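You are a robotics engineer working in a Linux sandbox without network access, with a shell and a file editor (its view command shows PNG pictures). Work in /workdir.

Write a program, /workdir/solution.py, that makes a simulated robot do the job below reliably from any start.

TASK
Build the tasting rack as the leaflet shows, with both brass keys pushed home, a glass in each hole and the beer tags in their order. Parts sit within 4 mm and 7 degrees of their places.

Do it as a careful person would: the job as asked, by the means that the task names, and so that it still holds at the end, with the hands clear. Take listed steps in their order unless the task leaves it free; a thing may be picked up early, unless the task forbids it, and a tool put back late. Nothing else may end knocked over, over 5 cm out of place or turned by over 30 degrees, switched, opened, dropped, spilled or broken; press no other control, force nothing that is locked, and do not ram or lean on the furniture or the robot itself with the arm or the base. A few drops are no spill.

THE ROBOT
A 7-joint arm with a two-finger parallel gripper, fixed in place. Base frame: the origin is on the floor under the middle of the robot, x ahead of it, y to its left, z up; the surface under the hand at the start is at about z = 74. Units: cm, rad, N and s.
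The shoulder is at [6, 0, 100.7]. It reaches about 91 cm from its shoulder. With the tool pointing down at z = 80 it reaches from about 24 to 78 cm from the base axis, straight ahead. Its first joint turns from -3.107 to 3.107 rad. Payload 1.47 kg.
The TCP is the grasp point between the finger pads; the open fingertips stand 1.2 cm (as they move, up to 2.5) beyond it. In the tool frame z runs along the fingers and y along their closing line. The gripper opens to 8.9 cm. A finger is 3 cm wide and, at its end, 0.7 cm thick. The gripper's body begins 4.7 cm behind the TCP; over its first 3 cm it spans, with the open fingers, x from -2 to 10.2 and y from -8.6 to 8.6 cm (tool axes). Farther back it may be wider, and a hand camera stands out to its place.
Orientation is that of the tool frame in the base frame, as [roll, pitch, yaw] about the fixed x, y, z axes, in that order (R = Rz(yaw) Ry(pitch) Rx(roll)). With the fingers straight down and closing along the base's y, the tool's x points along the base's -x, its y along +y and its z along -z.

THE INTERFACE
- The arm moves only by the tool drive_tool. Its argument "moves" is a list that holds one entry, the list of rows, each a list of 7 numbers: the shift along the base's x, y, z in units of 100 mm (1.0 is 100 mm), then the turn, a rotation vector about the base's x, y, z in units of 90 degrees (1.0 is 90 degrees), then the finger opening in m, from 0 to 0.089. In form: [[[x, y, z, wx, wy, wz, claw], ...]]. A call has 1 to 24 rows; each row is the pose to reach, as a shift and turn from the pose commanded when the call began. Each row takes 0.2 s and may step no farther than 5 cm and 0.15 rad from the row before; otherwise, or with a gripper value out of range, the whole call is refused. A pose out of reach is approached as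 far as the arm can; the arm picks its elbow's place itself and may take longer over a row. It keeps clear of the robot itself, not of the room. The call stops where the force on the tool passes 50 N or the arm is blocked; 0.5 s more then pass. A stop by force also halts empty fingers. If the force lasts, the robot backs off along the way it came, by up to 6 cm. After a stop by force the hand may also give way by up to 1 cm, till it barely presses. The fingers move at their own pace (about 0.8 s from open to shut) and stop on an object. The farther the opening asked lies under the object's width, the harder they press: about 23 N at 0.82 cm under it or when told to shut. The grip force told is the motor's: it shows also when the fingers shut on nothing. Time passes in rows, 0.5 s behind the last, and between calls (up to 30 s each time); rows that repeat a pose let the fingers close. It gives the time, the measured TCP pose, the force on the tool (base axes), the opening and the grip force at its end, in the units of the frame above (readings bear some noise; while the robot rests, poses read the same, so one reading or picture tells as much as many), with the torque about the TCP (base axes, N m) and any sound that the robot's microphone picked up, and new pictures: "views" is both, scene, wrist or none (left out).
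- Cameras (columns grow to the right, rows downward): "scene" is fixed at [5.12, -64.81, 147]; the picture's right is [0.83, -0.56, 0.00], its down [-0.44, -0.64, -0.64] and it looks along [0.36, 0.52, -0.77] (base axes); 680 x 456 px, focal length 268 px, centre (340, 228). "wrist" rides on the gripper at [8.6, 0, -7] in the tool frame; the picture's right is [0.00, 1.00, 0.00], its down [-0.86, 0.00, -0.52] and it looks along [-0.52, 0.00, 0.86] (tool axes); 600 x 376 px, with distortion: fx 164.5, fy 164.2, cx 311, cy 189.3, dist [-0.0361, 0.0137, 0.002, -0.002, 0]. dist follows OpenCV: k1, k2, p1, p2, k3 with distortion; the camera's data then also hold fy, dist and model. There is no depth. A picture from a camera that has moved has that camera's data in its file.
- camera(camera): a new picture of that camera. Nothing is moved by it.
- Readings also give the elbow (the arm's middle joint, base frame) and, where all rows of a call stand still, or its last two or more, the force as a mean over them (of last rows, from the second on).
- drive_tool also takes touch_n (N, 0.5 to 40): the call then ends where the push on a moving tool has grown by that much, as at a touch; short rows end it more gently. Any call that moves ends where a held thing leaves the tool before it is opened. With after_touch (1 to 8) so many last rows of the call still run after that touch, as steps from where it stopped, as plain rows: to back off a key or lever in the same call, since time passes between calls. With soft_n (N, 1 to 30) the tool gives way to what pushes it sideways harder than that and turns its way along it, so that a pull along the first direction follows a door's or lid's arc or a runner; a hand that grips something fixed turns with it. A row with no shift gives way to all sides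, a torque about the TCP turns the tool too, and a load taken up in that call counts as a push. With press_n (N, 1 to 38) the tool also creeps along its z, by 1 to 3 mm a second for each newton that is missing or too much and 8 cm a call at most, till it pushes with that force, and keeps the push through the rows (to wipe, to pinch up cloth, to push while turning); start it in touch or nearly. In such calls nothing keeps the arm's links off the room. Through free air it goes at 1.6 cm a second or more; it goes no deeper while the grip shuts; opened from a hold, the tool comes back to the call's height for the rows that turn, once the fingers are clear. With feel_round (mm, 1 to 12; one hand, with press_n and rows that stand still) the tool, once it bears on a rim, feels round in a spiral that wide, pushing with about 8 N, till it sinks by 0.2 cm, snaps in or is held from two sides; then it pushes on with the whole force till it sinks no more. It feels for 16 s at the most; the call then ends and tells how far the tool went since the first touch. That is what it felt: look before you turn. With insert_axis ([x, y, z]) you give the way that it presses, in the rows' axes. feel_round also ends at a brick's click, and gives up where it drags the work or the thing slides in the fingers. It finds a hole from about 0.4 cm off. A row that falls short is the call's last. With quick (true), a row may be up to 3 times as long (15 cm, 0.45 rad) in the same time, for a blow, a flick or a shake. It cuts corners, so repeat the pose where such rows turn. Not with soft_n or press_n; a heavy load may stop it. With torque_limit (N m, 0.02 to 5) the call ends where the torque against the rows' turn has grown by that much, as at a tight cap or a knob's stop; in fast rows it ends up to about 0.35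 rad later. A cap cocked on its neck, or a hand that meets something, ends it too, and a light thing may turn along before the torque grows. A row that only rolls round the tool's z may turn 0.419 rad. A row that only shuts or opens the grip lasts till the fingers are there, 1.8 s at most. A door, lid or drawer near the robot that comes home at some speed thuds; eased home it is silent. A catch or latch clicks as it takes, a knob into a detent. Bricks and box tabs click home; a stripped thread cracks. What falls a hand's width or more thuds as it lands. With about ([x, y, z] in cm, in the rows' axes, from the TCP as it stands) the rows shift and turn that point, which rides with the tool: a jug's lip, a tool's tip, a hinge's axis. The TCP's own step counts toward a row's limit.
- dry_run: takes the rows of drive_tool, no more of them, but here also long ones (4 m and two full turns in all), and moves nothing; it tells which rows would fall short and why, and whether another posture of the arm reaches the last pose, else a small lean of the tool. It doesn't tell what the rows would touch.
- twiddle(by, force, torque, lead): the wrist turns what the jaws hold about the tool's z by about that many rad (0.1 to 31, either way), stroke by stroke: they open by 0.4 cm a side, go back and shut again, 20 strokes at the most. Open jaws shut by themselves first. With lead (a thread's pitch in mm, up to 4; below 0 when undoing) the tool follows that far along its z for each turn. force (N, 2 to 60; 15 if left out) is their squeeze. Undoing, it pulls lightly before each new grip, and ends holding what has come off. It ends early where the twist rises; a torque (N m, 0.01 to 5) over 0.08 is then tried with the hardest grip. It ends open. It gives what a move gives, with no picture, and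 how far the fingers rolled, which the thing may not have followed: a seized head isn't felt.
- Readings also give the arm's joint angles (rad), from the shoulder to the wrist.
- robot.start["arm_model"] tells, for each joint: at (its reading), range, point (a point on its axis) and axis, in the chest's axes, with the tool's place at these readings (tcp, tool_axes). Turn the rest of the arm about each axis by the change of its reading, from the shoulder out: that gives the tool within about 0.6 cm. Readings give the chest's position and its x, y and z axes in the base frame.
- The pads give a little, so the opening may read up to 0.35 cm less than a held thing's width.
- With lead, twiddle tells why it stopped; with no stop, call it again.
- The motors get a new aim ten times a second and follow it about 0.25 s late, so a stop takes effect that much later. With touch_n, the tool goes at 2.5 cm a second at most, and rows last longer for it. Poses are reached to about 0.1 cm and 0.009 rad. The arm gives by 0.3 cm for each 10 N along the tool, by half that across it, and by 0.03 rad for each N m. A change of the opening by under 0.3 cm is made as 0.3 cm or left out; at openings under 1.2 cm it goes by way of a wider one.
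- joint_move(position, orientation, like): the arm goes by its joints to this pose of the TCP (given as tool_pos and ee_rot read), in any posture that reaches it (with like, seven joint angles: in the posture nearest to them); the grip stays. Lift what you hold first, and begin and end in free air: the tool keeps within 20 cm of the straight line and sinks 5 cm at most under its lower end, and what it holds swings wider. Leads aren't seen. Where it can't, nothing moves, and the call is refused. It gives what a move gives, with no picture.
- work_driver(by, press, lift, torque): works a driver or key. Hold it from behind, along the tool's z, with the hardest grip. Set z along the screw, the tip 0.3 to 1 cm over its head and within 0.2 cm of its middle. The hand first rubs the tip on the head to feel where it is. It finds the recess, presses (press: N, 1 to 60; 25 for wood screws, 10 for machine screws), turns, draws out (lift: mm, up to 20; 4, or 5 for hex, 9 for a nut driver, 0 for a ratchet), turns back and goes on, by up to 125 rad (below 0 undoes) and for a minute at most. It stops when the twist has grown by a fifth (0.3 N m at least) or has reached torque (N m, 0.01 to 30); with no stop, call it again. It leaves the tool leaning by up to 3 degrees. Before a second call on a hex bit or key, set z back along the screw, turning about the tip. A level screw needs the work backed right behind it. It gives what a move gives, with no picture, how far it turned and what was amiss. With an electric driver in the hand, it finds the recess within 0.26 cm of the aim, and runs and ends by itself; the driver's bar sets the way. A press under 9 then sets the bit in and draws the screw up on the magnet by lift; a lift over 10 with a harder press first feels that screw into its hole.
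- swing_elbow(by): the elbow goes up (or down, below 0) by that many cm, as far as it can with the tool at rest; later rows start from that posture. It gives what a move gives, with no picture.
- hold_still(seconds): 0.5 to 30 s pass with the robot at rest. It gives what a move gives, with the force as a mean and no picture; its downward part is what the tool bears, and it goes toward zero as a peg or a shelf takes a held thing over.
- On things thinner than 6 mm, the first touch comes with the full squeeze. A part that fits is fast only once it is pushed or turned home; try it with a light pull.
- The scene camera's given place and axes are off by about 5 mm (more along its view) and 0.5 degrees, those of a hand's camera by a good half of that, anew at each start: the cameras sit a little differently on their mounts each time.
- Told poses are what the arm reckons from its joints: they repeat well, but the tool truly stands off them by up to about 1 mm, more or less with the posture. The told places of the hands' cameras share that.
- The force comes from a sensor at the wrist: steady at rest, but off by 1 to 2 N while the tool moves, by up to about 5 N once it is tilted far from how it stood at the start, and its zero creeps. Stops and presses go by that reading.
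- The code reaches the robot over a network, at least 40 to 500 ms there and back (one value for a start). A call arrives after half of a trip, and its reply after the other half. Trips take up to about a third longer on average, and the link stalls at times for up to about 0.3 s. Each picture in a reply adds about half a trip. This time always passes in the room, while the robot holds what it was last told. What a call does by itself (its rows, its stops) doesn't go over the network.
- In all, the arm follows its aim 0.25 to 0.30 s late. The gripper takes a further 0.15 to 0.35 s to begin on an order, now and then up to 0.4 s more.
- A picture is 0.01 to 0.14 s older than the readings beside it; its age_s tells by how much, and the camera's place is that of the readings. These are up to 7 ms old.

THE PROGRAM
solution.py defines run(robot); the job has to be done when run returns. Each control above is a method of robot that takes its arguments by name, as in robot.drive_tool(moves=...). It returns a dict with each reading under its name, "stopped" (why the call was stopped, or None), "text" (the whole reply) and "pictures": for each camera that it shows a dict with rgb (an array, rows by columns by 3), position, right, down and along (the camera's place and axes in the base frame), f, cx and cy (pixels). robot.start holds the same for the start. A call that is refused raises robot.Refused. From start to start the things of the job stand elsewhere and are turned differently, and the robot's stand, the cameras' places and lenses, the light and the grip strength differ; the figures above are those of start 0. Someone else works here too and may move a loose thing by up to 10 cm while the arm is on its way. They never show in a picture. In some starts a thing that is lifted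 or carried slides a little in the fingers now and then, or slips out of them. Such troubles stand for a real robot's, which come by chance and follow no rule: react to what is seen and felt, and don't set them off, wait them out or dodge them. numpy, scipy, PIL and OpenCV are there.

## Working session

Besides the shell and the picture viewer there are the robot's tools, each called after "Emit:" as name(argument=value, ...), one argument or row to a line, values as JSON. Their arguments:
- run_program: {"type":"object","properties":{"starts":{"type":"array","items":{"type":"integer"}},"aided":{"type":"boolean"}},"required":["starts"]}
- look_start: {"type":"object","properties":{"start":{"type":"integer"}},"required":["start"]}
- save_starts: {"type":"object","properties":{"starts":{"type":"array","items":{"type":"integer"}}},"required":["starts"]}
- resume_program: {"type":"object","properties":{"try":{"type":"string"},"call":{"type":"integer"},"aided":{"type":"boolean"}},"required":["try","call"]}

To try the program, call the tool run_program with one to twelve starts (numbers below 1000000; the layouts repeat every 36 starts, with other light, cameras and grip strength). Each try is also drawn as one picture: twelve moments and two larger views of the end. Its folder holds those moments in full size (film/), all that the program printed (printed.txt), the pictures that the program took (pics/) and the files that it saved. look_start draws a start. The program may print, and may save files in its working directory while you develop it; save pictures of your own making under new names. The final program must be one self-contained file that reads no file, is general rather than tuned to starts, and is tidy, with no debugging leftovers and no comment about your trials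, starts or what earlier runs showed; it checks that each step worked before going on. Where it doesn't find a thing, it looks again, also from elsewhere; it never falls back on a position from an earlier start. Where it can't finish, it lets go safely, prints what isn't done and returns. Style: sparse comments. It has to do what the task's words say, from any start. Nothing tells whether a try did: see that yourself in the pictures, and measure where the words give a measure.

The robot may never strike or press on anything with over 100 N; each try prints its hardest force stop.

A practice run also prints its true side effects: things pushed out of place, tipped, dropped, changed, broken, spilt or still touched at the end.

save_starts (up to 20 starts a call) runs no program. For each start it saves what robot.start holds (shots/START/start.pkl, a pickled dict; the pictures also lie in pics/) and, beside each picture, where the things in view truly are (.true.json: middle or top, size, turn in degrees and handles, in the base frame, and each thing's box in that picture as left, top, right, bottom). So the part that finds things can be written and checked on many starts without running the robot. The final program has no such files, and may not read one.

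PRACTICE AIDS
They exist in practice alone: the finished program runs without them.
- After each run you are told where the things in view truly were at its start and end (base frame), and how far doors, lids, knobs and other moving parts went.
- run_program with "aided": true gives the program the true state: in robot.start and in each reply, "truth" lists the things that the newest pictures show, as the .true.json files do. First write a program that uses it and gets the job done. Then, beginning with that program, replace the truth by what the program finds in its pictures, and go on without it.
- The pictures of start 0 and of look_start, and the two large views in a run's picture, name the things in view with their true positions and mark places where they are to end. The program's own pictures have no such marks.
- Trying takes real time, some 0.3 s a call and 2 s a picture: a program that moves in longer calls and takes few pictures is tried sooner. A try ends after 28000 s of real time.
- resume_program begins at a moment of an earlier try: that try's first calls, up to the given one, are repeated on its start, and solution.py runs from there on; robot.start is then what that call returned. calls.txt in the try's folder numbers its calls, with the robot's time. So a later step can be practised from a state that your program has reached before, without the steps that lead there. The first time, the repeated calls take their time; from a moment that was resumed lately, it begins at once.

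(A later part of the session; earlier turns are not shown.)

```bash
cd /workdir && cat src/c_fit.py src/g_plan.py
```

```text
def skin(lo, hi, step):
    """Points on the faces of a box."""
    grid = np.stack(np.meshgrid(*[np.linspace(a, b, int((b - a) / step) + 2) for a, b in zip(lo, hi)]), -1).reshape(-1, 3)
    return grid[(np.isclose(grid, lo) | np.isclose(grid, hi)).any(1)]


class Shape:
    """A part as sampled edges, each with its two faces, and as boxes that hide what is behind."""

    def __init__(self, step):
        self.step, self.rows, self.boxes, self.round = step, [], [], False

    def edge(self, a, b, n1, n2, w1, w2, rim=0.12):
        a, b = np.array(a, float), np.array(b, float)
        length = norm(b - a)
        rim = min(rim, length / 3)
        count = max(2, int(length / self.step))
        for s in np.linspace(rim, length - rim, count):
            self.rows.append([*(a + (b - a) * s / length), *unit(b - a), *n1, *n2, w1, w2])
        return self

    def box(self, lo, hi, skip=(), solid=True):
        """skip names the faces whose edges are left out, such as 'z-'."""
        ends = np.array([lo, hi], float)
        size = ends[1] - ends[0]
        for k, i, j in ((0, 1, 2), (1, 0, 2), (2, 0, 1)):
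            for si, sj in itertools.product((0, 1), repeat=2):
                if "xyz"[i] + "-+"[si] in skip or "xyz"[j] + "-+"[sj] in skip:
                    continue
                a, b = ends.copy()
                a[i] = b[i] = ends[si, i]
                a[j] = b[j] = ends[sj, j]
                self.edge(a, b, np.eye(3)[i] * (2 * si - 1), np.eye(3)[j] * (2 * sj - 1), size[j], size[i])
        if solid:
            self.boxes.append(ends)
        return self

    def slot(self, x, y, z, dx, dy):
        for s in (-1, 1):
            self.edge((x - dx / 2, y + s * dy / 2, z), (x + dx / 2, y + s * dy / 2, z), Z, Z, 9, 9)
            self.edge((x + s * dx / 2, y - dy / 2, z), (x + s * dx / 2, y + dy / 2, z), Z, Z, 9, 9)
        return self

    def ring(self, x, y, z, r):
        for a in np.linspace(0, 2 * np.pi, int(2 * np.pi * r / self.step), endpoint=False):
            c, s = np.cos(a), np.sin(a)
            self.rows.append([x + r * c, y + r * s, z, -s, c, 0, *Z, *Z, 9, 9])
        return self

    def done(self):
        self.P, self.T, self.N1, self.N2, self.W = np.split(np.array(self.rows), [3, 6, 9, 12], axis=1)
        self.skin = np.vstack([skin(lo, hi, 1.5) for lo, hi in self.boxes])
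        if self.round:
            self.skin[:, :2] = unit(self.skin[:, :2]) * self.boxes[0][1, 0]
        return self


def hidden(P, solids):
    """Which points lie behind one of the (pose, box) solids; all in the camera's frame."""
    out = np.zeros(len(P), bool)
    for T, (lo, hi) in solids:
        back = inv(T)
        eye = back[:3, 3]
        d = apply(back, P) - eye
        d[np.abs(d) < 1e-9] = 1e-9
        a, b = (lo - eye) / d, (hi - eye) / d
        enter, leave = np.minimum(a, b).max(1), np.maximum(a, b).min(1)
        out |= (enter < np.minimum(leave, 1)) & (leave > 0)
    return out


def solids_of(shape, T, grow=0.0):
    return [(T, box + np.array([[-grow], [grow]])) for box in shape.boxes]


class View:
    """One picture. told is the camera's pose as the robot gives it."""

    def __init__(self, pic, width=None):
        self.rgb = np.asarray(pic["rgb"], np.float32)
        self.told = frame(pic["position"], Rotation.from_matrix(
            np.array([pic["right"], pic["down"], pic["along"]]).T).as_matrix())
        self.pose = self.told
        self.f = np.array([pic["f"], pic.get("fy", pic["f"])])
        self.c = np.array([pic["cx"], pic["cy"]]) + PIXEL_SHIFT
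        self.dist = np.array(pic.get("dist", np.zeros(5)), float)
        self.free = np.ones(self.rgb.shape[:2], np.uint8)
        self.on_hand = width is not None
        if self.on_hand:
            self.mask_hand(width)

    def pixels(self, P):
        z = np.maximum(P[:, 2], 0.05)
        x, y = np.clip(P[:, 0] / z, -3, 3), np.clip(P[:, 1] / z, -3, 3)
        k1, k2, p1, p2, k3 = self.dist
        r2 = x * x + y * y
        g = 1 + r2 * (k1 + r2 * (k2 + r2 * k3))
        return self.c + self.f * np.stack([x * g + 2 * p1 * x * y + p2 * (r2 + 2 * x * x),
                                           y * g + p1 * (r2 + 2 * y * y) + 2 * p2 * x * y], -1)

    def rays(self, uv):
        K = np.array([[self.f[0], 0, self.c[0]], [0, self.f[1], self.c[1]], [0, 0, 1]])
        xy = cv2.undistortPointsIter(np.asarray(uv, float).reshape(-1, 1, 2), K, self.dist, None, None, (3, 30, 1e-8))
        return unit(np.c_[xy.reshape(-1, 2), np.ones(len(xy))])

    def mask_hand(self, width):
        for corners in hand_outline(width):
            uv = self.pixels(apply(inv(MOUNT), corners))
            cv2.fillConvexPoly(self.free, cv2.convexHull(np.round(uv).astype(np.int32)), 0)

    def shows(self, uv, margin=3):
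        h, w = self.free.shape
        u, v = np.round(uv).astype(int).T
        inside = (u >= margin) & (u < w - margin) & (v >= margin) & (v < h - margin)
        return inside & (self.free[np.clip(v, 0, h - 1), np.clip(u, 0, w - 1)] > 0)

    def sample(self, uv, image=None):
        uv = uv.astype(np.float32)
        return cv2.remap(self.rgb if image is None else image.astype(np.float32), uv[..., 0], uv[..., 1],
                         cv2.INTER_CUBIC if image is None else cv2.INTER_LINEAR, borderMode=cv2.BORDER_REPLICATE)

    def at(self, points, image):
        """The image's values at points of the room, and which of the points are in view."""
        P = apply(inv(self.pose), points.reshape(-1, 3))
        uv, shape = self.pixels(P), points.shape[:-1]
        seen = self.shows(uv) & (P[:, 2] > 0.42 * norm(P))
        return self.sample(uv.reshape(-1, shape[-1], 2), image).reshape(shape + image.shape[2:]), seen.reshape(shape)


def visible_edges(view, shape, T, solids, masked=True):
    """The edge samples that should show clearly: their indices, pixels and image normals."""
    P, R = apply(T, shape.P), T[:3, :3]
    sight = unit(P)
    facing = np.stack([-(sight * (n @ R.T)).sum(1) for n in (shape.N1, shape.N2)], 1)
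    breadth = facing * shape.W * view.f[0] / norm(P)[:, None]
    sliver = (breadth > 0.4) & (breadth < 2.5)
    uv = view.pixels(P)
    along = view.pixels(P + 0.01 * shape.T @ R.T) - uv
    ok = (breadth.max(1) > 2.5) & ~sliver.any(1) & (sight[:, 2] > 0.42)
    ok &= norm(along) > 0.002 * view.f[0] / norm(P)
    ok &= view.shows(uv) if masked else (uv > 3).all(1) & (uv < np.array(view.free.shape[::-1]) - 4).all(1)
    idx = np.flatnonzero(ok)
    idx = idx[~hidden(P[idx], solids_of(shape, T, -0.03) + solids)]
    along = unit(along[idx])
    return idx, uv[idx], np.c_[-along[:, 1], along[:, 0]]


def seek_edges(view, uv, normal, reach):
    """How far along each normal the likeliest edge lies, and its contrast."""
    s = np.arange(-reach - 1.5, reach + 1.51, 0.25)
    side = np.c_[normal[:, 1], -normal[:, 0]]
    line = uv[:, None] + s[None, :, None] * normal[:, None]
    profile = sum(view.sample(line + k * side[:, None]) for k in (-1, 0, 1)) / 3
    level = profile.mean(2)
    slope = norm(profile[:, 6:] - profile[:, :-6]) / np.sqrt(40 + level.mean(1, keepdims=True))
    s = s[3:-3]
    peak = (slope[:, 1:-1] >= slope[:, :-2]) & (slope[:, 1:-1] > slope[:, 2:])
    score = peak * np.sqrt(slope[:, 1:-1]) * np.exp(-0.5 * (s[1:-1] / (0.8 * reach + 0.5)) ** 2)
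    k, rows = score.argmax(1) + 1, np.arange(len(uv))
    a, b, c = (slope[rows, k + d] for d in (-1, 0, 1))
    offset = s[k] + 0.125 * (a - c) / np.minimum(a - 2 * b + c, -1e-6)
    return offset, b * (score.max(1) > 0)


class Sight:
    """A shape in a view; place maps the unknowns to its pose in the camera's frame."""

    def __init__(self, view, shape, place, solids=(), masked=True):
        self.view, self.shape, self.place, self.solids, self.masked = view, shape, place, list(solids), masked


class Fit:
    """Least squares of model edges against picture edges, with a prior of the given spread about zero."""

    def __init__(self, sights, spread, reaches=(5, 3, 2, 1.5, 1.5), x=None):
        self.sights, self.spread = sights, np.array(spread, float)
        self.x = np.zeros(len(spread)) if x is None else np.array(x, float)
        for reach in reaches:
            self.step(reach)

    def step(self, reach):
        J, r, w, self.detail = [np.zeros((0, len(self.x)))], [[]], [[]], []
        for s in self.sights:
            T = s.place(self.x)
            idx, uv, normal = visible_edges(s.view, s.shape, T, s.solids, s.masked)
            if not len(idx):
                continue
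            offset, contrast = seek_edges(s.view, uv, normal, reach)
            jac = np.zeros((len(idx), len(self.x)))
            for k, d in enumerate(np.eye(len(self.x)) * 1e-4):
                moved = s.place(self.x + d)
                if not np.array_equal(moved, T):
                    jac[:, k] = ((s.view.pixels(apply(moved, s.shape.P[idx])) - uv) * normal).sum(1) / 1e-4
            J.append(jac)
            r.append(offset)
            w.append(np.clip((contrast - 0.5) / 2.0, 0, 1))
            self.detail.append((s, idx, uv, normal, offset, w[-1]))
        J, r, w = np.vstack(J), np.concatenate(r), np.concatenate(w)
        prior, dx = 1 / self.spread ** 2, np.zeros(len(self.x))
        for scale in np.geomspace(reach, max(0.35, reach / 5), 6):
            weight = w / (1 + ((r - J @ dx) / scale) ** 2) ** 2
            self.information = (J.T * weight) @ J + np.diag(prior)
            dx = np.linalg.solve(self.information, (J.T * weight) @ r - prior * self.x)
        self.x = self.x + dx
        self.matches = int(((np.abs(r - J @ dx) < 0.7) & (w > 0.1)).sum())
        self.share = self.matches / max(len(r), 1)
        self.error = np.sqrt(np.diag(np.linalg.inv(self.information)))


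FULL_STRETCH, LEAST_STRETCH, MAX_ROLL = 64.3, 13.0, 2.9


@functools.lru_cache(None)
def hand_points(width):
    """Points on the hand and wrist, in the tool frame."""
    tip, half, wide = tip_depth(width), width / 2, 5.4 + 0.38 * width
    finger = [(tip, 1.25, half, half + 0.7), (tip - 1, 1.5, half, half + 0.7), (tip - 1.1, 1.5, half, half + 1.35),
              (tip - 3, 1.6, half, half + 1.5), (tip - 4, 1.8, half, half + 2.2), (-4.2, 1.8, half, wide), (-7.5, 1.8, 0, wide)]
    points = []
    for a, b in zip(finger, finger[1:]):
        for z, x, y0, y1 in np.linspace(a, b, int((a[0] - b[0]) / 0.6) + 2):
            points += [(u, side * v, z) for u in np.linspace(-x, x, 5) for v in (y0, y1) for side in (-1, 1)]
    boxes = [((-3.5, -5.5, -12), (3.5, 5.5, -4.2)), ((-6, -2.5, -12), (-3.5, 2.5, -7.6)), ((7, -2.3, -10.5), (11.2, 2.3, -6.0)),
             ((3.5, -1.5, -13), (9, 1.5, -8.5))]
    points += [p for lo, hi in boxes for p in skin(lo, hi, 1.4)]
    points += [(5.5 * np.cos(a), 5.5 * np.sin(a), z) for a in degrees(0, 360, 40) for z in range(-13, -32, -3)]
    return np.array(points)


class Cloud:
    """Points that move with the tool, sorted into coarse cells."""

    def __init__(self, points):
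        cells, index = np.unique(np.round(points / 3), axis=0, return_inverse=True)
        self.points, self.centres, self.index = points, cells * 3, index.ravel()


@functools.lru_cache(None)
def hand_cloud(width):
    return Cloud(hand_points(width))


class Planner:
    """Ways for the hand, in cylinder coordinates round the shoulder."""

    def __init__(self, joints):
        self.joints, self.axis = joints, joints.shoulder * (1, 1, 0)

    def split(self, T):
        """bearing, distance, height, roll against the bearing, and the tool's lean"""
        pos, swing = T[:3, 3], np.cross(-Z, T[:3, 2])
        swing = unit(swing) * np.arctan2(norm(swing), -T[2, 2])
        heading, bearing = yaw_of(turn(-swing) @ T[:3, :3]), self.joints.bearing(pos)
        return np.r_[bearing, self.joints.distance(pos), pos[2], wrap(heading - bearing), (turn(-Z * heading) @ swing)[:2]]

    def join(self, c):
        pos = self.axis + (c[1] * np.cos(c[0]), c[1] * np.sin(c[0]), c[2])
        return frame(pos, turn(Z * (c[0] + c[3])) @ turn((c[4], c[5], 0)) @ DOWN)

    def reaches(self, T):
        return LEAST_STRETCH < self.joints.stretch(T) < FULL_STRETCH and abs(self.split(T)[3]) < MAX_ROLL

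    def leg(self, a, b):
        d = np.abs(b - a)
        far = norm(np.array([d[0] * max(a[1], b[1]), d[1], d[2]]))
        angle = np.hypot(abs((b - a)[[0, 3]].sum()), norm(d[4:])) + 0.3 * norm(d[4:])
        count = int(np.ceil(max(far / 4.5, angle / 0.135, 1e-6)))
        return [self.join(a + (b - a) * k / count) for k in range(1, count + 1)]

    def route(self, start, goal, cloud, obstacles):
        """The lowest way that keeps well clear, or else the clearest one."""
        a, b = self.split(start), self.split(goal)

        def room(T):
            return obstacles.clearance(T, cloud, 3.2)

        need = min(3.0, room(start) - 0.1, room(goal) - 0.1)
        ways = [(rise + 0.25 * max(0, max(a[1], b[1]) - cap), rise, cap)
                for rise in (0, 3, 6, 10, 15) for cap in (99, 68, 60, 52, 44, 36) if cap == 99 or cap < max(a[1], b[1])]
        best = (-np.inf, None)
        for _, rise, cap in sorted(ways):
            a1, b1 = (np.r_[c[0], min(c[1], cap), max(a[2], b[2]) + rise, c[3:]] for c in (a, b))
            legs = [self.leg(p, q) for p, q in ((a, a1), (a1, b1), (b1, b)) if norm(p - q) > 1e-6]
            poses = [T for part in legs for T in part + part[-1:]][:-1]
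            if any(self.joints.stretch(T) > FULL_STRETCH + 0.3 for T in poses):
                continue
            spare = np.inf
            for k, (before, T) in enumerate(zip([start] + poses, poses)):
                wanted = min(3.0, need + 0.4 * min(norm((T - end)[:3, 3]) for end in (start, goal)))
                spare = min(spare, room(T) - wanted, room(between(before, T, 0.5)) - need)
                if spare < best[0]:
                    break
            if spare >= 0:
                return poses
            best = max(best, (spare, poses), key=lambda c: c[0])
        return best[1] if best[0] + need > -0.3 else None
```

```bash
cd /workdir && cat src/f_find.py src/h_table.py
```

```text
TABLE = 74.0


def ramp(v, zero, one):
    return np.clip((v - zero) / (one - zero), 0, 1)


def tints(rgb):
    """Warmth, greenness and brightness, on log scales."""
    r, g, b = np.moveaxis(np.log(np.maximum(rgb, 0) + 8), -1, 0)
    return np.stack([r - b, g - (r + b) / 2, (r + g + b) / 3], -1)


def table_tint(views):
    """The table is the bluest broad surface in front of the robot."""
    spots = np.array([(x, y, TABLE) for x in range(25, 80, 2) for y in range(-50, 60, 2)], float)
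    found = np.vstack([t[seen] for t, seen in (v.at(spots, tints(v.rgb)) for v in views)])
    return np.median(found[np.abs(found[:, 0] - np.percentile(found[:, 0], 12)) < 0.1], 0)


def is_table(t):
    return ramp(np.abs(t[..., 0]), 0.25, 0.12)


def is_wood(t):
    return ramp(t[..., 0], 0.5, 0.7) * ramp(t[..., 2], -0.6, -0.3)


def is_white(t):
    return ramp(np.abs(t[..., 0] - 0.36), 0.24, 0.14) * ramp(t[..., 2], -0.15, 0.1)


def is_brass(t):
    return ramp(t[..., 0], 0.25, 0.65) * ramp(t[..., 1], 0.0, 0.08)


class Plan:
    """A level grid over the table, onto which the views are laid."""

    def __init__(self, z, cell, lo=(-5, -80), hi=(110, 100)):
        x, y = np.meshgrid(np.arange(lo[0], hi[0], cell), np.arange(lo[1], hi[1], cell))
        self.cell, self.points = cell, np.stack([x, y, np.full_like(x, z)], -1)

    def lay(self, view, image):
        return view.at(self.points, image)

    def mean(self, views, feature):
        layers = [self.lay(v, feature(v.tint)) for v in views]
        return sum(m * seen for m, seen in layers) / np.maximum(sum(seen * 1.0 for _, seen in layers), 1)

    def peaks(self, score, apart, floor, count):
        """Grid indices of the best separate maxima."""
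        score, found = score.copy(), []
        while len(found) < count and score.max() > floor:
            at = np.unravel_index(score.argmax(), score.shape)
            found.append(at)
            score[norm(self.points - self.points[at]) < apart] = -np.inf
        return found

    def match(self, layer, pattern, yaws, count=3):
        """Poses at which the pattern, a weight for each (x, y), agrees best with the layer."""
        span = np.arange(-int(30 / self.cell), int(30 / self.cell) + 1) * self.cell
        x, y = np.meshgrid(span, span)
        best, best_yaw = np.full(layer.shape, -1.0), np.zeros(layer.shape)
        for yaw in yaws:
            kernel = pattern(x * np.cos(yaw) + y * np.sin(yaw), y * np.cos(yaw) - x * np.sin(yaw))
            score = cv2.filter2D(layer.astype(np.float32), -1, (kernel / np.abs(kernel).sum()).astype(np.float32),
                                 borderType=cv2.BORDER_CONSTANT)
            best_yaw[score > best], best = yaw, np.maximum(score, best)
        return [(best[at], flat(*self.points[at], best_yaw[at])) for at in self.peaks(best, 6, 0.3, count)]


def within(x, y, x0, x1, y0, y1):
    return ((x > x0) & (x < x1) & (y > y0) & (y < y1)) * 1.0


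def paddle_pattern(x, y):
    inside = np.maximum(within(x, y, -19.6, 19.6, -6, 6), 2 * within(x, y, 19.6, 26, -1.7, 1.7))
    return inside - 1.5 * (inside == 0) * within(x, y, -25, 28, -8, 8)


def deck_pattern(x, y):
    inside = within(x, y, -19.8, 19.8, -3, 3)
    holes = (np.hypot(wrap(x, 6.2), y) < 2.44) & (np.abs(x) < 15)
    return inside * ~holes * 2 - 0.7 * holes - (inside == 0) * within(x, y, -22.5, 22.5, -5, 5)


def block_pattern(x, y):
    inside = within(x, y, -7, 7, -10, 10)
    return inside * (1 - 0.7 * within(x, y, -5.5, 5.5, -8.5, 8.5)) - (inside == 0) * within(x, y, -9.5, 9.5, -12.5, 12.5)


def leaflet_pattern(x, y):
    return within(x, y, -21, 21, 0, 4) - within(x, y, -23, 23, -3, 0) - 3 * within(np.abs(x), y, 22.5, 25.5, -2, 1.5)


def degrees(first, last, step=3):
    return np.radians(np.arange(first, last, step))


def spot_paddle(views):
    plan = Plan(TABLE + 2.1, 0.5)
    return plan.match(plan.mean(views, lambda t: is_wood(t) - is_table(t)), paddle_pattern, degrees(0, 360))


def spot_deck(views):
    plan = Plan(TABLE + 1.2, 0.5)
    return plan.match(plan.mean(views, lambda t: is_wood(t) - is_table(t)), deck_pattern, degrees(0, 180))


def spot_block(views):
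    plan = Plan(TABLE + 1.6, 0.5)
    return plan.match(plan.mean(views, lambda t: is_white(t) - is_table(t)), block_pattern, degrees(0, 180))


def spot_leaflet(views):
    plan = Plan(TABLE + 0.3, 0.5)
    found = plan.match(plan.mean(views, lambda t: is_white(t) - is_table(t)), leaflet_pattern, degrees(-180, 0, 2))
    return [(score, pose @ LEAFLET_LEAN) for score, pose in found]


def spot_glasses(views, plan, count):
    """Glasses show as thin bright rings at the height of their rims."""
    span = np.arange(-int(3 / plan.cell), int(3 / plan.cell) + 1) * plan.cell
    x, y = np.meshgrid(span, span)
    ring = np.exp(-0.5 * ((np.hypot(x, y) - 2.48) / 0.15) ** 2).astype(np.float32)
    total = weight = 0
    for view in views:
        layer, seen = plan.lay(view, np.log(view.rgb.min(2) + 8))
        disc = cv2.getStructuringElement(cv2.MORPH_ELLIPSE, (int(1.3 / plan.cell) | 1,) * 2)
        ridge = ramp(cv2.morphologyEx(layer, cv2.MORPH_TOPHAT, disc), 0.04, 0.25) * seen
        cover = cv2.filter2D(seen.astype(np.float32), -1, ring / ring.sum())
        inner = cv2.filter2D(ridge, -1, (np.hypot(x, y) < 1.8) / (np.hypot(x, y) < 1.8).sum())
        total += (cv2.filter2D(ridge, -1, ring / ring.sum()) - 0.7 * inner) * (cover > 0.6)
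        weight += cover * (cover > 0.6)
    score = total / np.maximum(weight, 1.3 if len(views) > 1 else 0.8)
    return [(score[at], frame(plan.points[at] - Z * GLASS_HEIGHT)) for at in plan.peaks(score, 4.5, 0.2, count)]


class Thing:
    def __init__(self, name, shape, pose=None):
        self.name, self.shape, self.pose, self.base = name, shape, pose, None

    @property
    def pos(self):
        return self.pose[:3, 3]


def solids_in(view, things, grow=0.0):
    return [s for t in things for s in solids_of(t.shape, inv(view.pose) @ t.pose, grow)]


class Blob:
    """The pixels round a spot, for comparing a colour's outline with that of a shape."""

    def __init__(self, views, centre, radius, feature, others):
        self.patches = []
        span = np.linspace(-radius, radius, 29)
        disc = np.array([(a, b) for a in span for b in span if np.hypot(a, b) <= radius])
        for view in views:
            ahead = centre - view.pose[:3, 3]
            right = unit(np.cross(ahead, view.pose[:3, 1]))
            points = centre + disc[:, :1] * right + disc[:, 1:] * unit(np.cross(ahead, right))
            value, seen = view.at(points, view.tint)
            far = apply(inv(view.pose), points) * 1.6
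            seen &= ~hidden(far, solids_in(view, others, 0.25))
            if seen.mean() > 0.3 and is_table(value[seen]).mean() > 0.3:
                self.patches.append((inv(view.pose), far[seen], feature(value[seen]), min(1, 25 / norm(ahead))))

    def overlap(self, shape, pose):
        both = either = 0
        for back, far, value, weight in self.patches:
            inside = hidden(far, solids_of(shape, back @ pose))
            both += weight * value[inside].sum()
            either += weight * (inside.sum() + value[~inside].sum())
        return both / max(either, 30)

    def best(self, shape, poses):
        """Slides and turns the likeliest of the poses over the table until the outlines agree."""
        found = []
        for score, pose in sorted(((self.overlap(shape, p), p) for p in poses), key=lambda c: -c[0])[:4]:
            for step in (0.4, 0.4, 0.2, 0.2, 0.1, 0.1):
                for dx, dy, yaw in np.r_[np.eye(3), -np.eye(3)] * (step, step, step / 2):
                    other = frame(pose[:3, 3] + (dx, dy, 0), turn(Z * yaw) @ pose[:3, :3])
                    score, pose = max((score, pose), (self.overlap(shape, other), other), key=lambda c: c[0])
            found.append((score, pose))
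        return max(found, key=lambda c: c[0])


def key_at(views, spot, others):
    blob = Blob(views, np.r_[spot[:2], TABLE + 0.8], 3.2, is_brass, others)
    return blob.best(KEY, [flat(*spot[:2], TABLE, yaw) @ frame((-0.5, 0, 0)) for yaw in degrees(0, 360, 20)])


def spot_keys(views, others, plan, count):
    """Keys are small brass blobs with bare table round them."""
    obstacles = Obstacles(others)
    free = np.array([obstacles.nearest(row) > 0.5 for row in plan.points])
    brass = (plan.mean(views, is_brass) * free).astype(np.float32)
    busy = (plan.mean(views, lambda t: 1 - is_table(t)) * free).astype(np.float32)
    near, wide = (cv2.GaussianBlur(m, (0, 0), s / plan.cell) for m, s in ((brass, 0.7), (busy, 3.0)))
    spots = [plan.points[at] for at in plan.peaks(near - wide, 3, 0.1, count + 3)]
    return sorted((key_at(views, spot, others) for spot in spots), key=lambda c: -c[0])


class Obstacles:
    """The boxes of some things, for measuring distances to them."""

    def __init__(self, things):
        rows = [(inv(t.pose), lo, hi, t.shape.round) for t in things for lo, hi in t.shape.boxes]
        self.back, self.lo, self.hi, self.round = (np.array(column) for column in zip(*rows))

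    def distances(self, points, boxes=slice(None)):
        """Signed distances, a row for each box."""
        back, hi, cylinder = self.back[boxes], self.hi[boxes, :, None], self.round[boxes]
        local = back[:, :3, :3] @ points.T + back[:, :3, 3:]
        d = np.maximum(self.lo[boxes, :, None] - local, local - hi)
        d[cylinder, 0], d[cylinder, 1] = np.hypot(local[cylinder, 0], local[cylinder, 1]) - hi[cylinder, 0], -9
        return np.sqrt((np.maximum(d, 0) ** 2).sum(1)) + np.minimum(d.max(1), 0)

    def nearest(self, points):
        return self.distances(points).min(0)

    def clearance(self, T, cloud, most):
        near = self.distances(apply(T, cloud.centres)) < most + 2.6
        if not near.any():
            return most
        return min(most, self.distances(apply(T, cloud.points[near.any(0)[cloud.index]]), near.any(1)).min())


TAG_TINTS = {"pilsner": (-0.48, 0.07), "wheat": (0.88, 0.21), "pale ale": (1.28, 0.19), "amber": (1.06, -0.25),
             "stout": (0.33, -0.02)}
WIDELY, NEARLY = (1, 1, 1e-3, 1e-4, 1e-4, 0.08), (0.3, 0.3, 0.03, 1e-4, 1e-4, 0.02)
HALF_TURN = flat(0, 0, 0, np.pi)


class Table:
    """What is where, as far as the pictures have shown."""

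    def __init__(self):
        self.paddle, self.deck, self.block = Thing("paddle", PADDLE), Thing("deck", DECK), Thing("block", BLOCK)
        self.leaflet = Thing("leaflet", LEAFLET)
        self.legs, self.keys = [Thing("leg", LEG) for _ in range(2)], [Thing("key", KEY) for _ in range(2)]
        self.tags = [Thing(beer + " tag", TAG) for beer in TAG_TINTS]
        self.glasses = [Thing("glass", GLASS) for _ in range(5)]
        self.parts = self.legs + [self.deck] + self.keys + self.tags + self.glasses
        self.all = [self.paddle, self.block, self.leaflet] + self.parts
        self.held = self.bare = None

    def others(self, *things):
        return [t for t in self.all if t.pose is not None and t is not self.held and t not in things]

    def opaque(self, *things):
        return [t for t in self.others(*things) if t.shape is not GLASS]

    def group(self, thing):
        """The thing and all that stands in it."""
        return [thing] + [t for t in self.others() if t.base is thing]

    def fit(self, things, views, spread=WIDELY, reaches=(5, 3, 2, 1.5, 1.5), extra=()):
        """Fits things that move as one; gives the fit and that move. spread is in the base's axes."""
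        centre = frame(things[0].pos)

        def move(x):
            return centre @ nudge(x) @ inv(centre)

        sights = [Sight(v, t.shape, lambda x, back=inv(v.pose), pose=t.pose: back @ move(x) @ pose,
                        solids_in(v, self.opaque(t), 0.02) + list(extra)) for v in views for t in things]
        fit = Fit(sights, spread, reaches)
        log("fit", things[0].name, fit.x, fit.share, fit.matches)
        return fit, move(fit.x)

    def track(self, thing, views, by=None, share=0.6, least=25, **options):
        """Updates a thing's pose, and that of all in it, if the pictures bear it out."""
        fit, move = self.fit(by or [thing], views, **options)
        if fit.share < share or fit.matches < least:
            return False
        self.relocate(thing, move @ thing.pose)
        return True

    def relocate(self, thing, pose):
        if thing.pose is not None:
            for part in self.group(thing)[1:]:
                part.pose = pose @ inv(thing.pose) @ part.pose
        thing.pose = pose

    def choose(self, thing, views, poses):
        """Takes the pose at which the edges of the thing and of all in it match best."""
        found = []
        for pose in poses:
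            self.relocate(thing, pose)
            fit, move = self.fit([t for t in self.group(thing) if t.shape is not GLASS], views, reaches=(7, 5, 3, 2, 1.5, 1.5))
            found.append((fit.share * (fit.matches > 40), move @ pose))
            if found[-1][0] > 0.85:
                break
        share, pose = max(found, key=lambda c: c[0], default=(0, None))
        if pose is not None:
            self.relocate(thing, pose)
        return share > 0.55

    def sort_block(self, views):
        """Tells by the tags' colours which way round the block stands and which tag is which."""
        def tint(pose, point):
            values = [v.at(apply(pose, [point]), v.tint) for v in views]
            return np.median([t[0] for t, seen in values if seen[0]] or [(9, 9, 9)], 0)[:2]

        found = []
        for pose in (self.block.pose, self.block.pose @ HALF_TURN):
            seen = np.array([tint(pose, (3.05, 4.2 * k, 3.0)) for k in range(-2, 3)])
            cost = norm((np.array(list(TAG_TINTS.values()))[:, None] - seen) * (1, 2))
            order = linear_sum_assignment(cost)[1]
            found.append((cost[range(5), order].sum(), pose, order))
        cost, pose, order = min(found, key=lambda c: c[0])
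        log("tags", order, [c[0] for c in found])
        if cost < 1.5:
            self.block.pose = pose
            homes = [(-4, -5, 0), (-4, 5, 0)] + [(3.05, 4.2 * (k - 2), -1.1) for k in order]
            for part, home in zip(self.legs + self.tags, homes):
                part.pose, part.base = pose @ frame(home), self.block
        return cost < 1.5

    def find_block(self, views):
        poses = [pose for _, pose in spot_block(views)]
        if self.tags[0].pose is None:
            return self.choose(self.block, views, poses) and self.sort_block(views)
        return self.choose(self.block, views, [self.block.pose] + [p @ S for p in poses for S in (np.eye(4), HALF_TURN)])

    def find_loose(self, views):
        """Finds the glasses and keys that are not in the rack yet; tells whether all were found."""
        glasses, keys = ([t for t in things if t.base is None and t is not self.held] for things in (self.glasses, self.keys))
        rims = spot_glasses(views, Plan(TABLE + GLASS_HEIGHT, 0.2), 8)
        rims = [(score, p) for score, p in rims if Obstacles([self.paddle]).nearest(p[None, :3, 3])[0] > 1]
        brass = spot_keys(views, self.opaque(*keys), Plan(TABLE + 0.9, 0.33), 2) if keys else []
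        log("loose", np.array([c[0] for c in rims]), np.array([c[0] for c in brass]))
        for things, found in ((glasses, rims), (keys, brass)):
            poses = [pose for score, pose in found if score > 0.45]
            for thing, pose in zip(things, poses + [None] * len(things)):
                thing.pose = pose
        return all(t.pose is not None for t in glasses + keys)

    def free_spots(self, near, *ignored):
        """Spots on bare table with room for the hand, the nearest first."""
        plan, bare = self.bare
        spots = plan.points[cv2.erode(bare, np.ones((11, 11), np.uint8)) > 0]
        obstacles = Obstacles(self.others(*ignored))
        room = np.minimum(obstacles.nearest(spots + Z), obstacles.nearest(spots + 9 * Z))
        out = norm(spots[:, :2])
        order = np.argsort(0.1 * norm(spots - near) - np.minimum(room, 13) + np.maximum(0, np.abs(out - 52) - 12))
        chosen = []
        for spot in spots[order][:600]:
            if all(norm(spot - other) > 5 for other in chosen):
                chosen.append(spot)
        return chosen[:6]
```

```bash
cd /workdir && cat src/i_build.py
```

```text
class Hold:
    """A way to grip a part: its width, where and how deep the pads bite, and how low the tips may go."""

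    def __init__(self, width, heading, bite, depth, floor, turns, corner=0.0):
        self.width, self.heading, self.bite, self.depth, self.floor, self.corner = width, heading, bite, depth, floor, corner
        self.turns = [flat(0, 0, 0, 2 * np.pi * k / turns) for k in range(turns)]
        self.open, self.loose = width + 2.0, width + 1.2

    def tool(self, lean):
        """The tool's pose in the part's frame."""
        back = (self.corner * np.clip(lean / 0.5, -1, 1), 0, self.depth - tip_depth(self.width))
        T = downward(self.bite, self.heading, lean) @ frame(back)
        return shifted(T, Z * max(0, self.floor - apply(T, hand_points(self.width))[:, 2].min()))


HOLDS = {LEG: [Hold(1.2, np.pi / 2, (0, 0, 6.0), 1.6, 4.2, 2)],
         TAG: [Hold(0.7, 0, (0, 0, 3.2), 1.3, 1.7, 2)],
         DECK: [Hold(6.0, 0, (0, 0, -0.45), 0.5, -0.95, 2)],
         KEY: [Hold(1.4, heading, (1.05, 0, 1.25), 0.9, 0.35, 1, 0.7) for heading in (0, np.pi)],
         GLASS: [Hold(5.2, 0, (0, 0, GLASS_HEIGHT), 2.0, 0, 24)]}
KEY_CROSS_HOLDS = [Hold(1.4, heading, (1.05, 0, 1.5), 0.6, 0.95, 1, 0.9) for heading in (np.pi / 2, -np.pi / 2)]
LEANS = [0] + [s * a for a in (0.15, 0.3, 0.45, 0.6, 0.72, 0.85) for s in (1, -1)]
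ENTRY = {LEG: 1.05, TAG: 1.1, DECK: 3.75, GLASS: 5.0}
HOVER, KEY_HANDOVER = 4.5, 1.05
Grip = collections.namedtuple("Grip", "merit thing hold tool pick_turn put_turn")


class Hand:
    """Looks, travels, picks up and lets go."""

    def __init__(self, robot):
        self.arm, self.table = Arm(robot), Table()
        self.planner = Planner(self.arm.joints)
        self.mount, self.tint, self.in_hand, self.grip = np.eye(4), None, None, None

    def look(self):
        view = self.arm.picture()
        view.pose = view.told @ self.mount
        if self.tint is None:
            self.tint = table_tint([view])
        view.tint = tints(view.rgb) - self.tint
        return view

    def lookout(self, bearing, distance, height, lean, roll=0.0):
        return self.planner.join(np.array([bearing, distance, height, roll, 0, -lean]))

    def travel(self, goal, opening=None):
        points = hand_points(round(max(self.arm.width, opening or 0), 1))
        if self.table.held:
            points = np.vstack([points, apply(self.in_hand, self.table.held.shape.skin)])
        poses = self.planner.route(self.arm.aim, goal, Cloud(points), Obstacles(self.table.others()))
        if poses is None:
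            raise Trouble("there is no free way for the hand")
        arrived = self.arm.drive(poses + [goal], opening)
        log("travel", len(poses), self.planner.split(goal), self.arm.stopped)
        self.check_hold()
        if not arrived:
            raise Trouble("the arm was stopped on its way")

    def check_hold(self):
        thing = self.table.held
        if thing and self.arm.width < 0.5 * self.grip.hold.width:
            self.table.held = None
            raise Trouble(f"the {thing.name} slipped out of the fingers")

    def merit(self, T, opening, obstacles):
        """How good a pose is for gripping or letting go; -inf where it won't do."""
        above = T @ frame(-Z * HOVER)
        if not all(self.planner.reaches(P) for P in (T, above, shifted(T, Z * 2))):
            return -np.inf
        room = min(obstacles.clearance(P, hand_cloud(opening), 1.5) for P in (T, above))
        stretch = self.arm.joints.stretch(T)
        if room < 0.15:
            return -np.inf
        return room - 0.1 * abs(self.planner.split(T)[3]) - 0.4 * max(0, stretch - 63, 18 - stretch)

    def plan_grip(self, thing, goals, holds=None, extra=()):
        """The best grip that serves both for picking the part and for setting it down at one of the goals."""
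        things, best = Obstacles(self.table.others(thing) + list(extra)), None
        for lean, hold in itertools.product(LEANS, holds or HOLDS[thing.shape]):
            if best and best.merit > 3 - 3 * abs(lean):
                break
            G = hold.tool(lean)
            pick = max(((self.merit(thing.pose @ S @ G, hold.open, things), S) for S in hold.turns), key=lambda c: c[0])
            if pick[0] == -np.inf:
                continue
            put = max(((self.merit(goal @ S @ G, hold.loose, things), inv(goals[0]) @ goal @ S)
                       for goal in goals for S in hold.turns), key=lambda c: c[0])
            merit = pick[0] + put[0] - 3 * abs(lean)
            if merit > (best.merit if best else -np.inf):
                best = Grip(merit, thing, hold, G, pick[1], put[1])
        return best

    def sight(self, thing, view):
        """Finds a loose part exactly, from just above it."""
        table = self.table
        if thing.shape is GLASS:
            rims = spot_glasses([view], Plan(thing.pos[2] + GLASS_HEIGHT, 0.08, thing.pos - 6, thing.pos + 6), 1)
            log("rim", [(c[0], c[1][:3, 3] - thing.pos) for c in rims])
            if not rims or rims[0][0] < 0.5 or norm(rims[0][1][:3, 3] - thing.pos) > 1:
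                return False
            thing.pose = frame(rims[0][1][:3, 3], thing.pose[:3, :3])
            return True
        if thing.base is table.block:
            return (table.track(table.block, [view], table.group(table.block), spread=NEARLY) and
                    table.track(thing, [view], least=10, spread=(.07, .07, .01, 1e-4, 1e-4, .01), reaches=(2, 1.5, 1.5)))
        return table.track(thing, [view], least=15, spread=(.3, .3, 1e-3, 1e-4, 1e-4, .1))

    def pick(self, grip):
        arm, thing, self.grip = self.arm, grip.thing, grip
        log("pick", thing.name, thing.pos, grip.merit, self.planner.split(thing.pose @ grip.pick_turn @ grip.tool))
        thing.pose = thing.pose @ grip.pick_turn
        self.travel(thing.pose @ grip.tool @ frame(-Z * HOVER), grip.hold.open)
        if not self.sight(thing, self.look()):
            raise Trouble(f"the {thing.name} is no longer where it was")
        T = thing.pose @ grip.tool
        arm.move(T @ frame(-Z * (HOVER - 0.5)))
        if not arm.move(T, step=0.5, touch_n=6):
            raise Trouble(f"the fingers met something above the {thing.name}")
        arm.grip(0)
        log("grip", arm.width, arm.force)
        if abs(arm.width - grip.hold.width) > 0.35:
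            arm.grip(grip.hold.open)
            raise Trouble(f"the {thing.name} was not gripped properly")
        self.in_hand, self.table.held = inv(grip.tool), thing
        arm.shift(Z * 2, step=0.5)
        log("lift", arm.width, arm.force, arm.stopped)
        self.check_hold()

    def inspect(self, view):
        """Measures how the part really sits in the fingers."""
        thing = self.table.held
        if thing.shape is GLASS:
            return
        held = inv(view.pose) @ self.arm.tool
        fit = Fit([Sight(view, thing.shape, lambda x: held @ nudge(x) @ self.in_hand, masked=thing.shape is DECK)],
                  (0.1, 0.05, 0.05, 0.005, 0.01, 0.005), (3, 2, 1.5, 1.5))
        log("inhand", thing.name, fit.x, fit.share, fit.matches)
        self.in_hand = nudge(fit.x) @ self.in_hand

    def release(self):
        arm, thing = self.arm, self.table.held
        thing.pose, thing.base, self.table.held = arm.tool @ self.in_hand, None, None
        arm.grip(self.grip.hold.loose)
        return thing

    def back_off(self):
        self.arm.move(self.arm.aim @ frame(-Z * HOVER), step=1.5)

    def set_down(self, pose):
        """Stands the held part on the table."""
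        T = pose @ inv(self.in_hand)
        self.travel(shifted(T, Z * 2))
        self.arm.move(shifted(T, -Z * 0.6), step=0.2, touch_n=3)
        self.release().pose = pose
        self.back_off()


class Builder(Hand):
    """The steps of the leaflet."""

    def survey(self):
        """Finds everything that is still needed, looking from more places while something is missing."""
        table, joints, first = self.table, self.arm.joints, self.table.bare is None
        views = []
        if table.paddle.pose is None:
            for bearing in (np.clip(joints.bearing(self.arm.tool[:3, 3]), -0.3, 0.3), 0.7, -0.7):
                self.arm.settle(self.lookout(bearing, 42, 108, 0.5))
                views.append(self.look())
                if table.choose(table.paddle, views, [p for _, p in spot_paddle(views)]):
                    break
        if table.paddle.pose is None:
            raise Trouble("the paddle was not found")
        bearing, missing = joints.bearing(table.paddle.pos), []
        for tour in (((-0.5, 54, 0.45), (-0.8, 42, 0.1), (0, 38, 0.3), (0.6, 48, 0.35)),
                     ((0.9, 40, 0.1), (0.2, 58, 0.4), (-0.3, 36, 0), (-0.9, 58, 0.3), (-1.3, 42, 0.2))):
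            for turned, out, lean in tour:
                self.travel(self.lookout(bearing + turned, out, 106, lean), MAX_WIDTH)
                views.append(self.look())
            missing = self.find_all(views, first)
            if not missing:
                plan = Plan(TABLE, 1.0)
                table.bare = plan, (plan.mean(views, is_table) > 0.6).astype(np.uint8)
                return
        raise Trouble("not found: " + ", ".join(missing))

    def find_all(self, views, first):
        table = self.table

        def find(thing, spot):
            known = [] if thing.pose is None else [thing.pose]
            return thing.base or table.choose(thing, views, known) or table.choose(thing, views, [p for _, p in spot(views)])

        spots = ((table.paddle, spot_paddle), (table.deck, spot_deck), (table.leaflet, spot_leaflet))
        missing = [thing.name for thing, spot in spots if not find(thing, spot)]
        if missing:
            return missing
        if first:
            self.calibrate(views)
        return ["block"] * (not table.find_block(views)) + ["a glass or key"] * (not table.find_loose(views))

    def calibrate(self, views):
        """Finds how the camera really sits on the hand, together with the paddle's and the deck's places."""
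        flats, joints, close = (self.table.paddle, self.table.deck), self.arm.joints, []
        for roll in (-1.9, 0, 1.9):
            self.travel(self.lookout(joints.bearing(flats[0].pos), joints.distance(flats[0].pos) - 6, 91, 0, roll))
            close.append(self.look())

        def pose(x, k):
            return flats[k].pose @ flat(x[7 + 3 * k], x[8 + 3 * k], x[6], x[9 + 3 * k])

        fit = Fit([Sight(v, flats[k].shape, lambda x, v=v, k=k: inv(v.told @ nudge(x)) @ pose(x, k))
                   for v in views + close for k in (0, 1)],
                  [0.3] * 3 + [0.008] * 3 + [0.05] + [1, 1, 0.1] * 2, (6, 4, 3, 2, 1.5, 1.5))
        log("calibrate", fit.x, fit.share)
        self.mount = nudge(fit.x)
        for k, thing in enumerate(flats):
            thing.pose = pose(fit.x, k)
        for view in views:
            view.pose = view.told @ self.mount

    def follow_rack(self, view, shape):
        """Updates the rack's pose by the pieces that matter for a part of this shape."""
        table = self.table
        by = [table.paddle] + [t for t in table.legs + [table.deck] * (shape is not TAG) if t.base is table.paddle]
        extra = solids_of(table.held.shape, inv(view.pose) @ self.arm.tool @ self.in_hand, 0.1) if table.held else []
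        if not table.track(table.paddle, [view], by, 0.5, spread=NEARLY, extra=extra):
            raise Trouble("the rack is not where it was")

    def insert(self, place):
        """Lowers the held part into its place, which is given in the paddle's frame."""
        arm, table, shape = self.arm, self.table, self.table.held.shape
        entry = ENTRY[shape]

        def seat():
            return table.paddle.pose @ place @ inv(self.in_hand)

        aside = -6.5 * table.paddle.pose[:3, 1] * np.sign(table.paddle.pose[:3, 1] @ table.paddle.pos) * (shape is DECK)
        self.travel(shifted(seat(), Z * (entry + 1.5) + aside))
        view = self.look()
        self.inspect(view)
        self.follow_rack(view, shape)
        T = seat()
        arm.move(shifted(T, Z * (entry + 0.6)), step=2, wait=1)
        arm.move(shifted(T, -Z * 0.4), step=0.25, touch_n=4)
        log("left", (arm.tool - T)[:3, 3], arm.force, arm.stopped and arm.stopped[:30])
        self.check_hold()
        if (arm.tool - T)[2, 3] > entry - 0.4:
            arm.drive([arm.aim] * 4, press_n=8, feel_round=3)
            log("feel", (arm.tool - T)[:3, 3], arm.force, arm.reply["text"][-200:])
            arm.move(shifted(arm.aim, -Z * ((arm.tool - T)[2, 3] + 0.4)), step=0.25, touch_n=4)
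        if (arm.tool - T)[2, 3] > 0.25:
            arm.shift(Z * (entry + 1), step=0.5)
            raise Trouble(f"the {table.held.name} does not go in")
        thing = self.release()
        self.back_off()
        self.confirm(thing, place)

    def confirm(self, thing, place):
        """Checks by a picture that a part sits in its place."""
        table, view = self.table, self.look()
        thing.pose, thing.base = table.paddle.pose @ place, table.paddle
        self.follow_rack(view, thing.shape)
        wanted = thing.pose
        if thing.shape is GLASS:
            seen = self.sight(thing, view)
        else:
            seen = table.track(thing, [view], least=10, share=0.5, spread=(.1, .1, .05, .01, .01, .01), reaches=(3, 2, 1.5))
        log("confirm", thing.name, seen, gap(thing.pose, wanted))
        if not seen or gap(thing.pose, wanted)[0] > 0.35:
            thing.base = None
            raise Trouble(f"the {thing.name} does not sit in its place")

    def insert_key(self, place):
        """Slides the key part way in along the deck, lets go, and pushes it home with shut fingers."""
        arm, table = self.arm, self.table

        def key_at_gap(out, up=0.0):
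            return table.paddle.pose @ place @ frame((out, 0, up)) @ inv(self.in_hand)

        self.travel(key_at_gap(2.6, 1.5))
        view = self.look()
        self.inspect(view)
        self.follow_rack(view, KEY)
        arm.move(key_at_gap(2.5, 0.5))
        arm.move(key_at_gap(2.5, -0.3), step=0.08, touch_n=2)
        up = np.clip((arm.tool - key_at_gap(2.5))[2, 3], -0.15, 0.15) + 0.06
        log("deck felt", up, arm.stopped and arm.stopped[:30])
        self.check_hold()
        went = arm.move(key_at_gap(KEY_HANDOVER, up), step=0.1, touch_n=4)
        log("slide", went, (inv(table.paddle.pose @ place) @ arm.tool @ self.in_hand)[:3, 3])
        if not went and (inv(table.paddle.pose @ place) @ arm.tool @ self.in_hand)[0, 3] > 1.4:
            arm.move(key_at_gap(2.6, up + 0.2), step=0.5)
            arm.shift(Z * 1.5)
            raise Trouble("the key does not go in")
        key = self.release()
        self.push_home(key, place)

    def push_home(self, key, place):
        arm, home = self.arm, self.table.paddle.pose @ place
        out = home[:3, 0]
        hold = min(HOLDS[KEY], key=lambda h: gap(home @ h.tool(0), arm.aim)[1])
        pusher = shifted(home @ hold.tool(0), out * 2.1)
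        arm.shift(out * 3, step=1)
        arm.move(shifted(pusher, out * 1.7), opening=0, wait=3)
        arm.move(shifted(pusher, -out * 0.45), step=0.1, touch_n=3)
        short = (arm.tool - pusher)[:3, 3] @ out
        log("home", short, arm.force, arm.stopped and arm.stopped[:30])
        arm.shift(out * 1.0, opening=3.0)
        self.back_off()
        self.confirm(key, place)

    def fetch(self, key):
        """Brings a key to where it can be gripped by the sides of its head."""
        for spot in self.table.free_spots(key.pos, key):
            goals = [flat(*spot, yaw) for yaw in degrees(0, 360, 30)]
            grip = self.plan_grip(key, goals, HOLDS[KEY] + KEY_CROSS_HOLDS)
            if grip:
                self.pick(grip)
                return self.set_down(goals[0] @ grip.put_turn)
        raise Trouble("a key cannot be reached")

    def ready_keys(self):
        """Fetches the keys that the hand could not take once the legs and the deck stand."""
        table = self.table
        rack = [Thing("", shape, table.paddle.pose @ place) for shape, place in
                [(DECK, DECK_PLACE)] + [(LEG, place) for place in LEG_PLACES]]
        for key in table.keys:
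            if not all(self.plan_grip(key, [table.paddle.pose @ place @ frame(X * KEY_HANDOVER)], extra=rack) for place in KEY_PLACES):
                self.fetch(key)

    def fill(self, place, things):
        """Puts one of the things into the place."""
        table, shape = self.table, things[0].shape
        goal = table.paddle.pose @ place @ frame(X * KEY_HANDOVER * (shape is KEY))
        loose = sorted((t for t in things if t.base is not table.paddle), key=lambda t: -self.arm.joints.distance(t.pos))
        grip = next(filter(None, (self.plan_grip(t, [goal]) for t in loose)), None)
        if grip is None and shape is KEY:
            self.fetch(loose[0])
            grip = self.plan_grip(loose[0], [goal])
        if grip is None:
            raise Trouble(f"the {loose[0].name} cannot be gripped")
        self.pick(grip)
        (self.insert_key if shape is KEY else self.insert)(place @ grip.put_turn)

    def recover(self):
        if self.table.held:
            raise Trouble("still holding")
        self.back_off()
        self.survey()

    def persist(self, step, *arguments):
        for _ in range(2):
            try:
                return step(*arguments)
            except Trouble as trouble:
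                log("TROUBLE", trouble, self.arm.stopped)
                self.recover()
        step(*arguments)

    def build(self):
        table = self.table
        self.survey()
        self.persist(self.ready_keys)
        steps = [(place, table.legs) for place in LEG_PLACES] + [(DECK_PLACE, [table.deck])]
        steps += [(place, table.keys) for place in KEY_PLACES]
        steps += [(frame((x, TAG_Y, -1.1)), [tag]) for x, tag in zip(PLACES_X, table.tags)]
        steps += [(frame((x, ROW_Y, 0)), table.glasses) for x in PLACES_X]
        for place, things in steps:
            self.persist(self.fill, place, things)
        self.travel(self.lookout(self.arm.joints.bearing(table.paddle.pos), self.arm.joints.distance(table.paddle.pos) - 8, 102, 0.3))
        self.look()


LEG_PLACES, DECK_PLACE = [frame((x, ROW_Y, 0)) for x in (-LEG_X, LEG_X)], frame((0, ROW_Y, 5))
KEY_PLACES = [flat(-17.65, ROW_Y, 5, np.pi), flat(17.65, ROW_Y, 5, 0)]


def run(robot):
    builder = Builder(robot)
    try:
        builder.build()
    except (Trouble, robot.Refused) as trouble:
        log("GAVE UP", trouble)
        print("Not done:", trouble)
```

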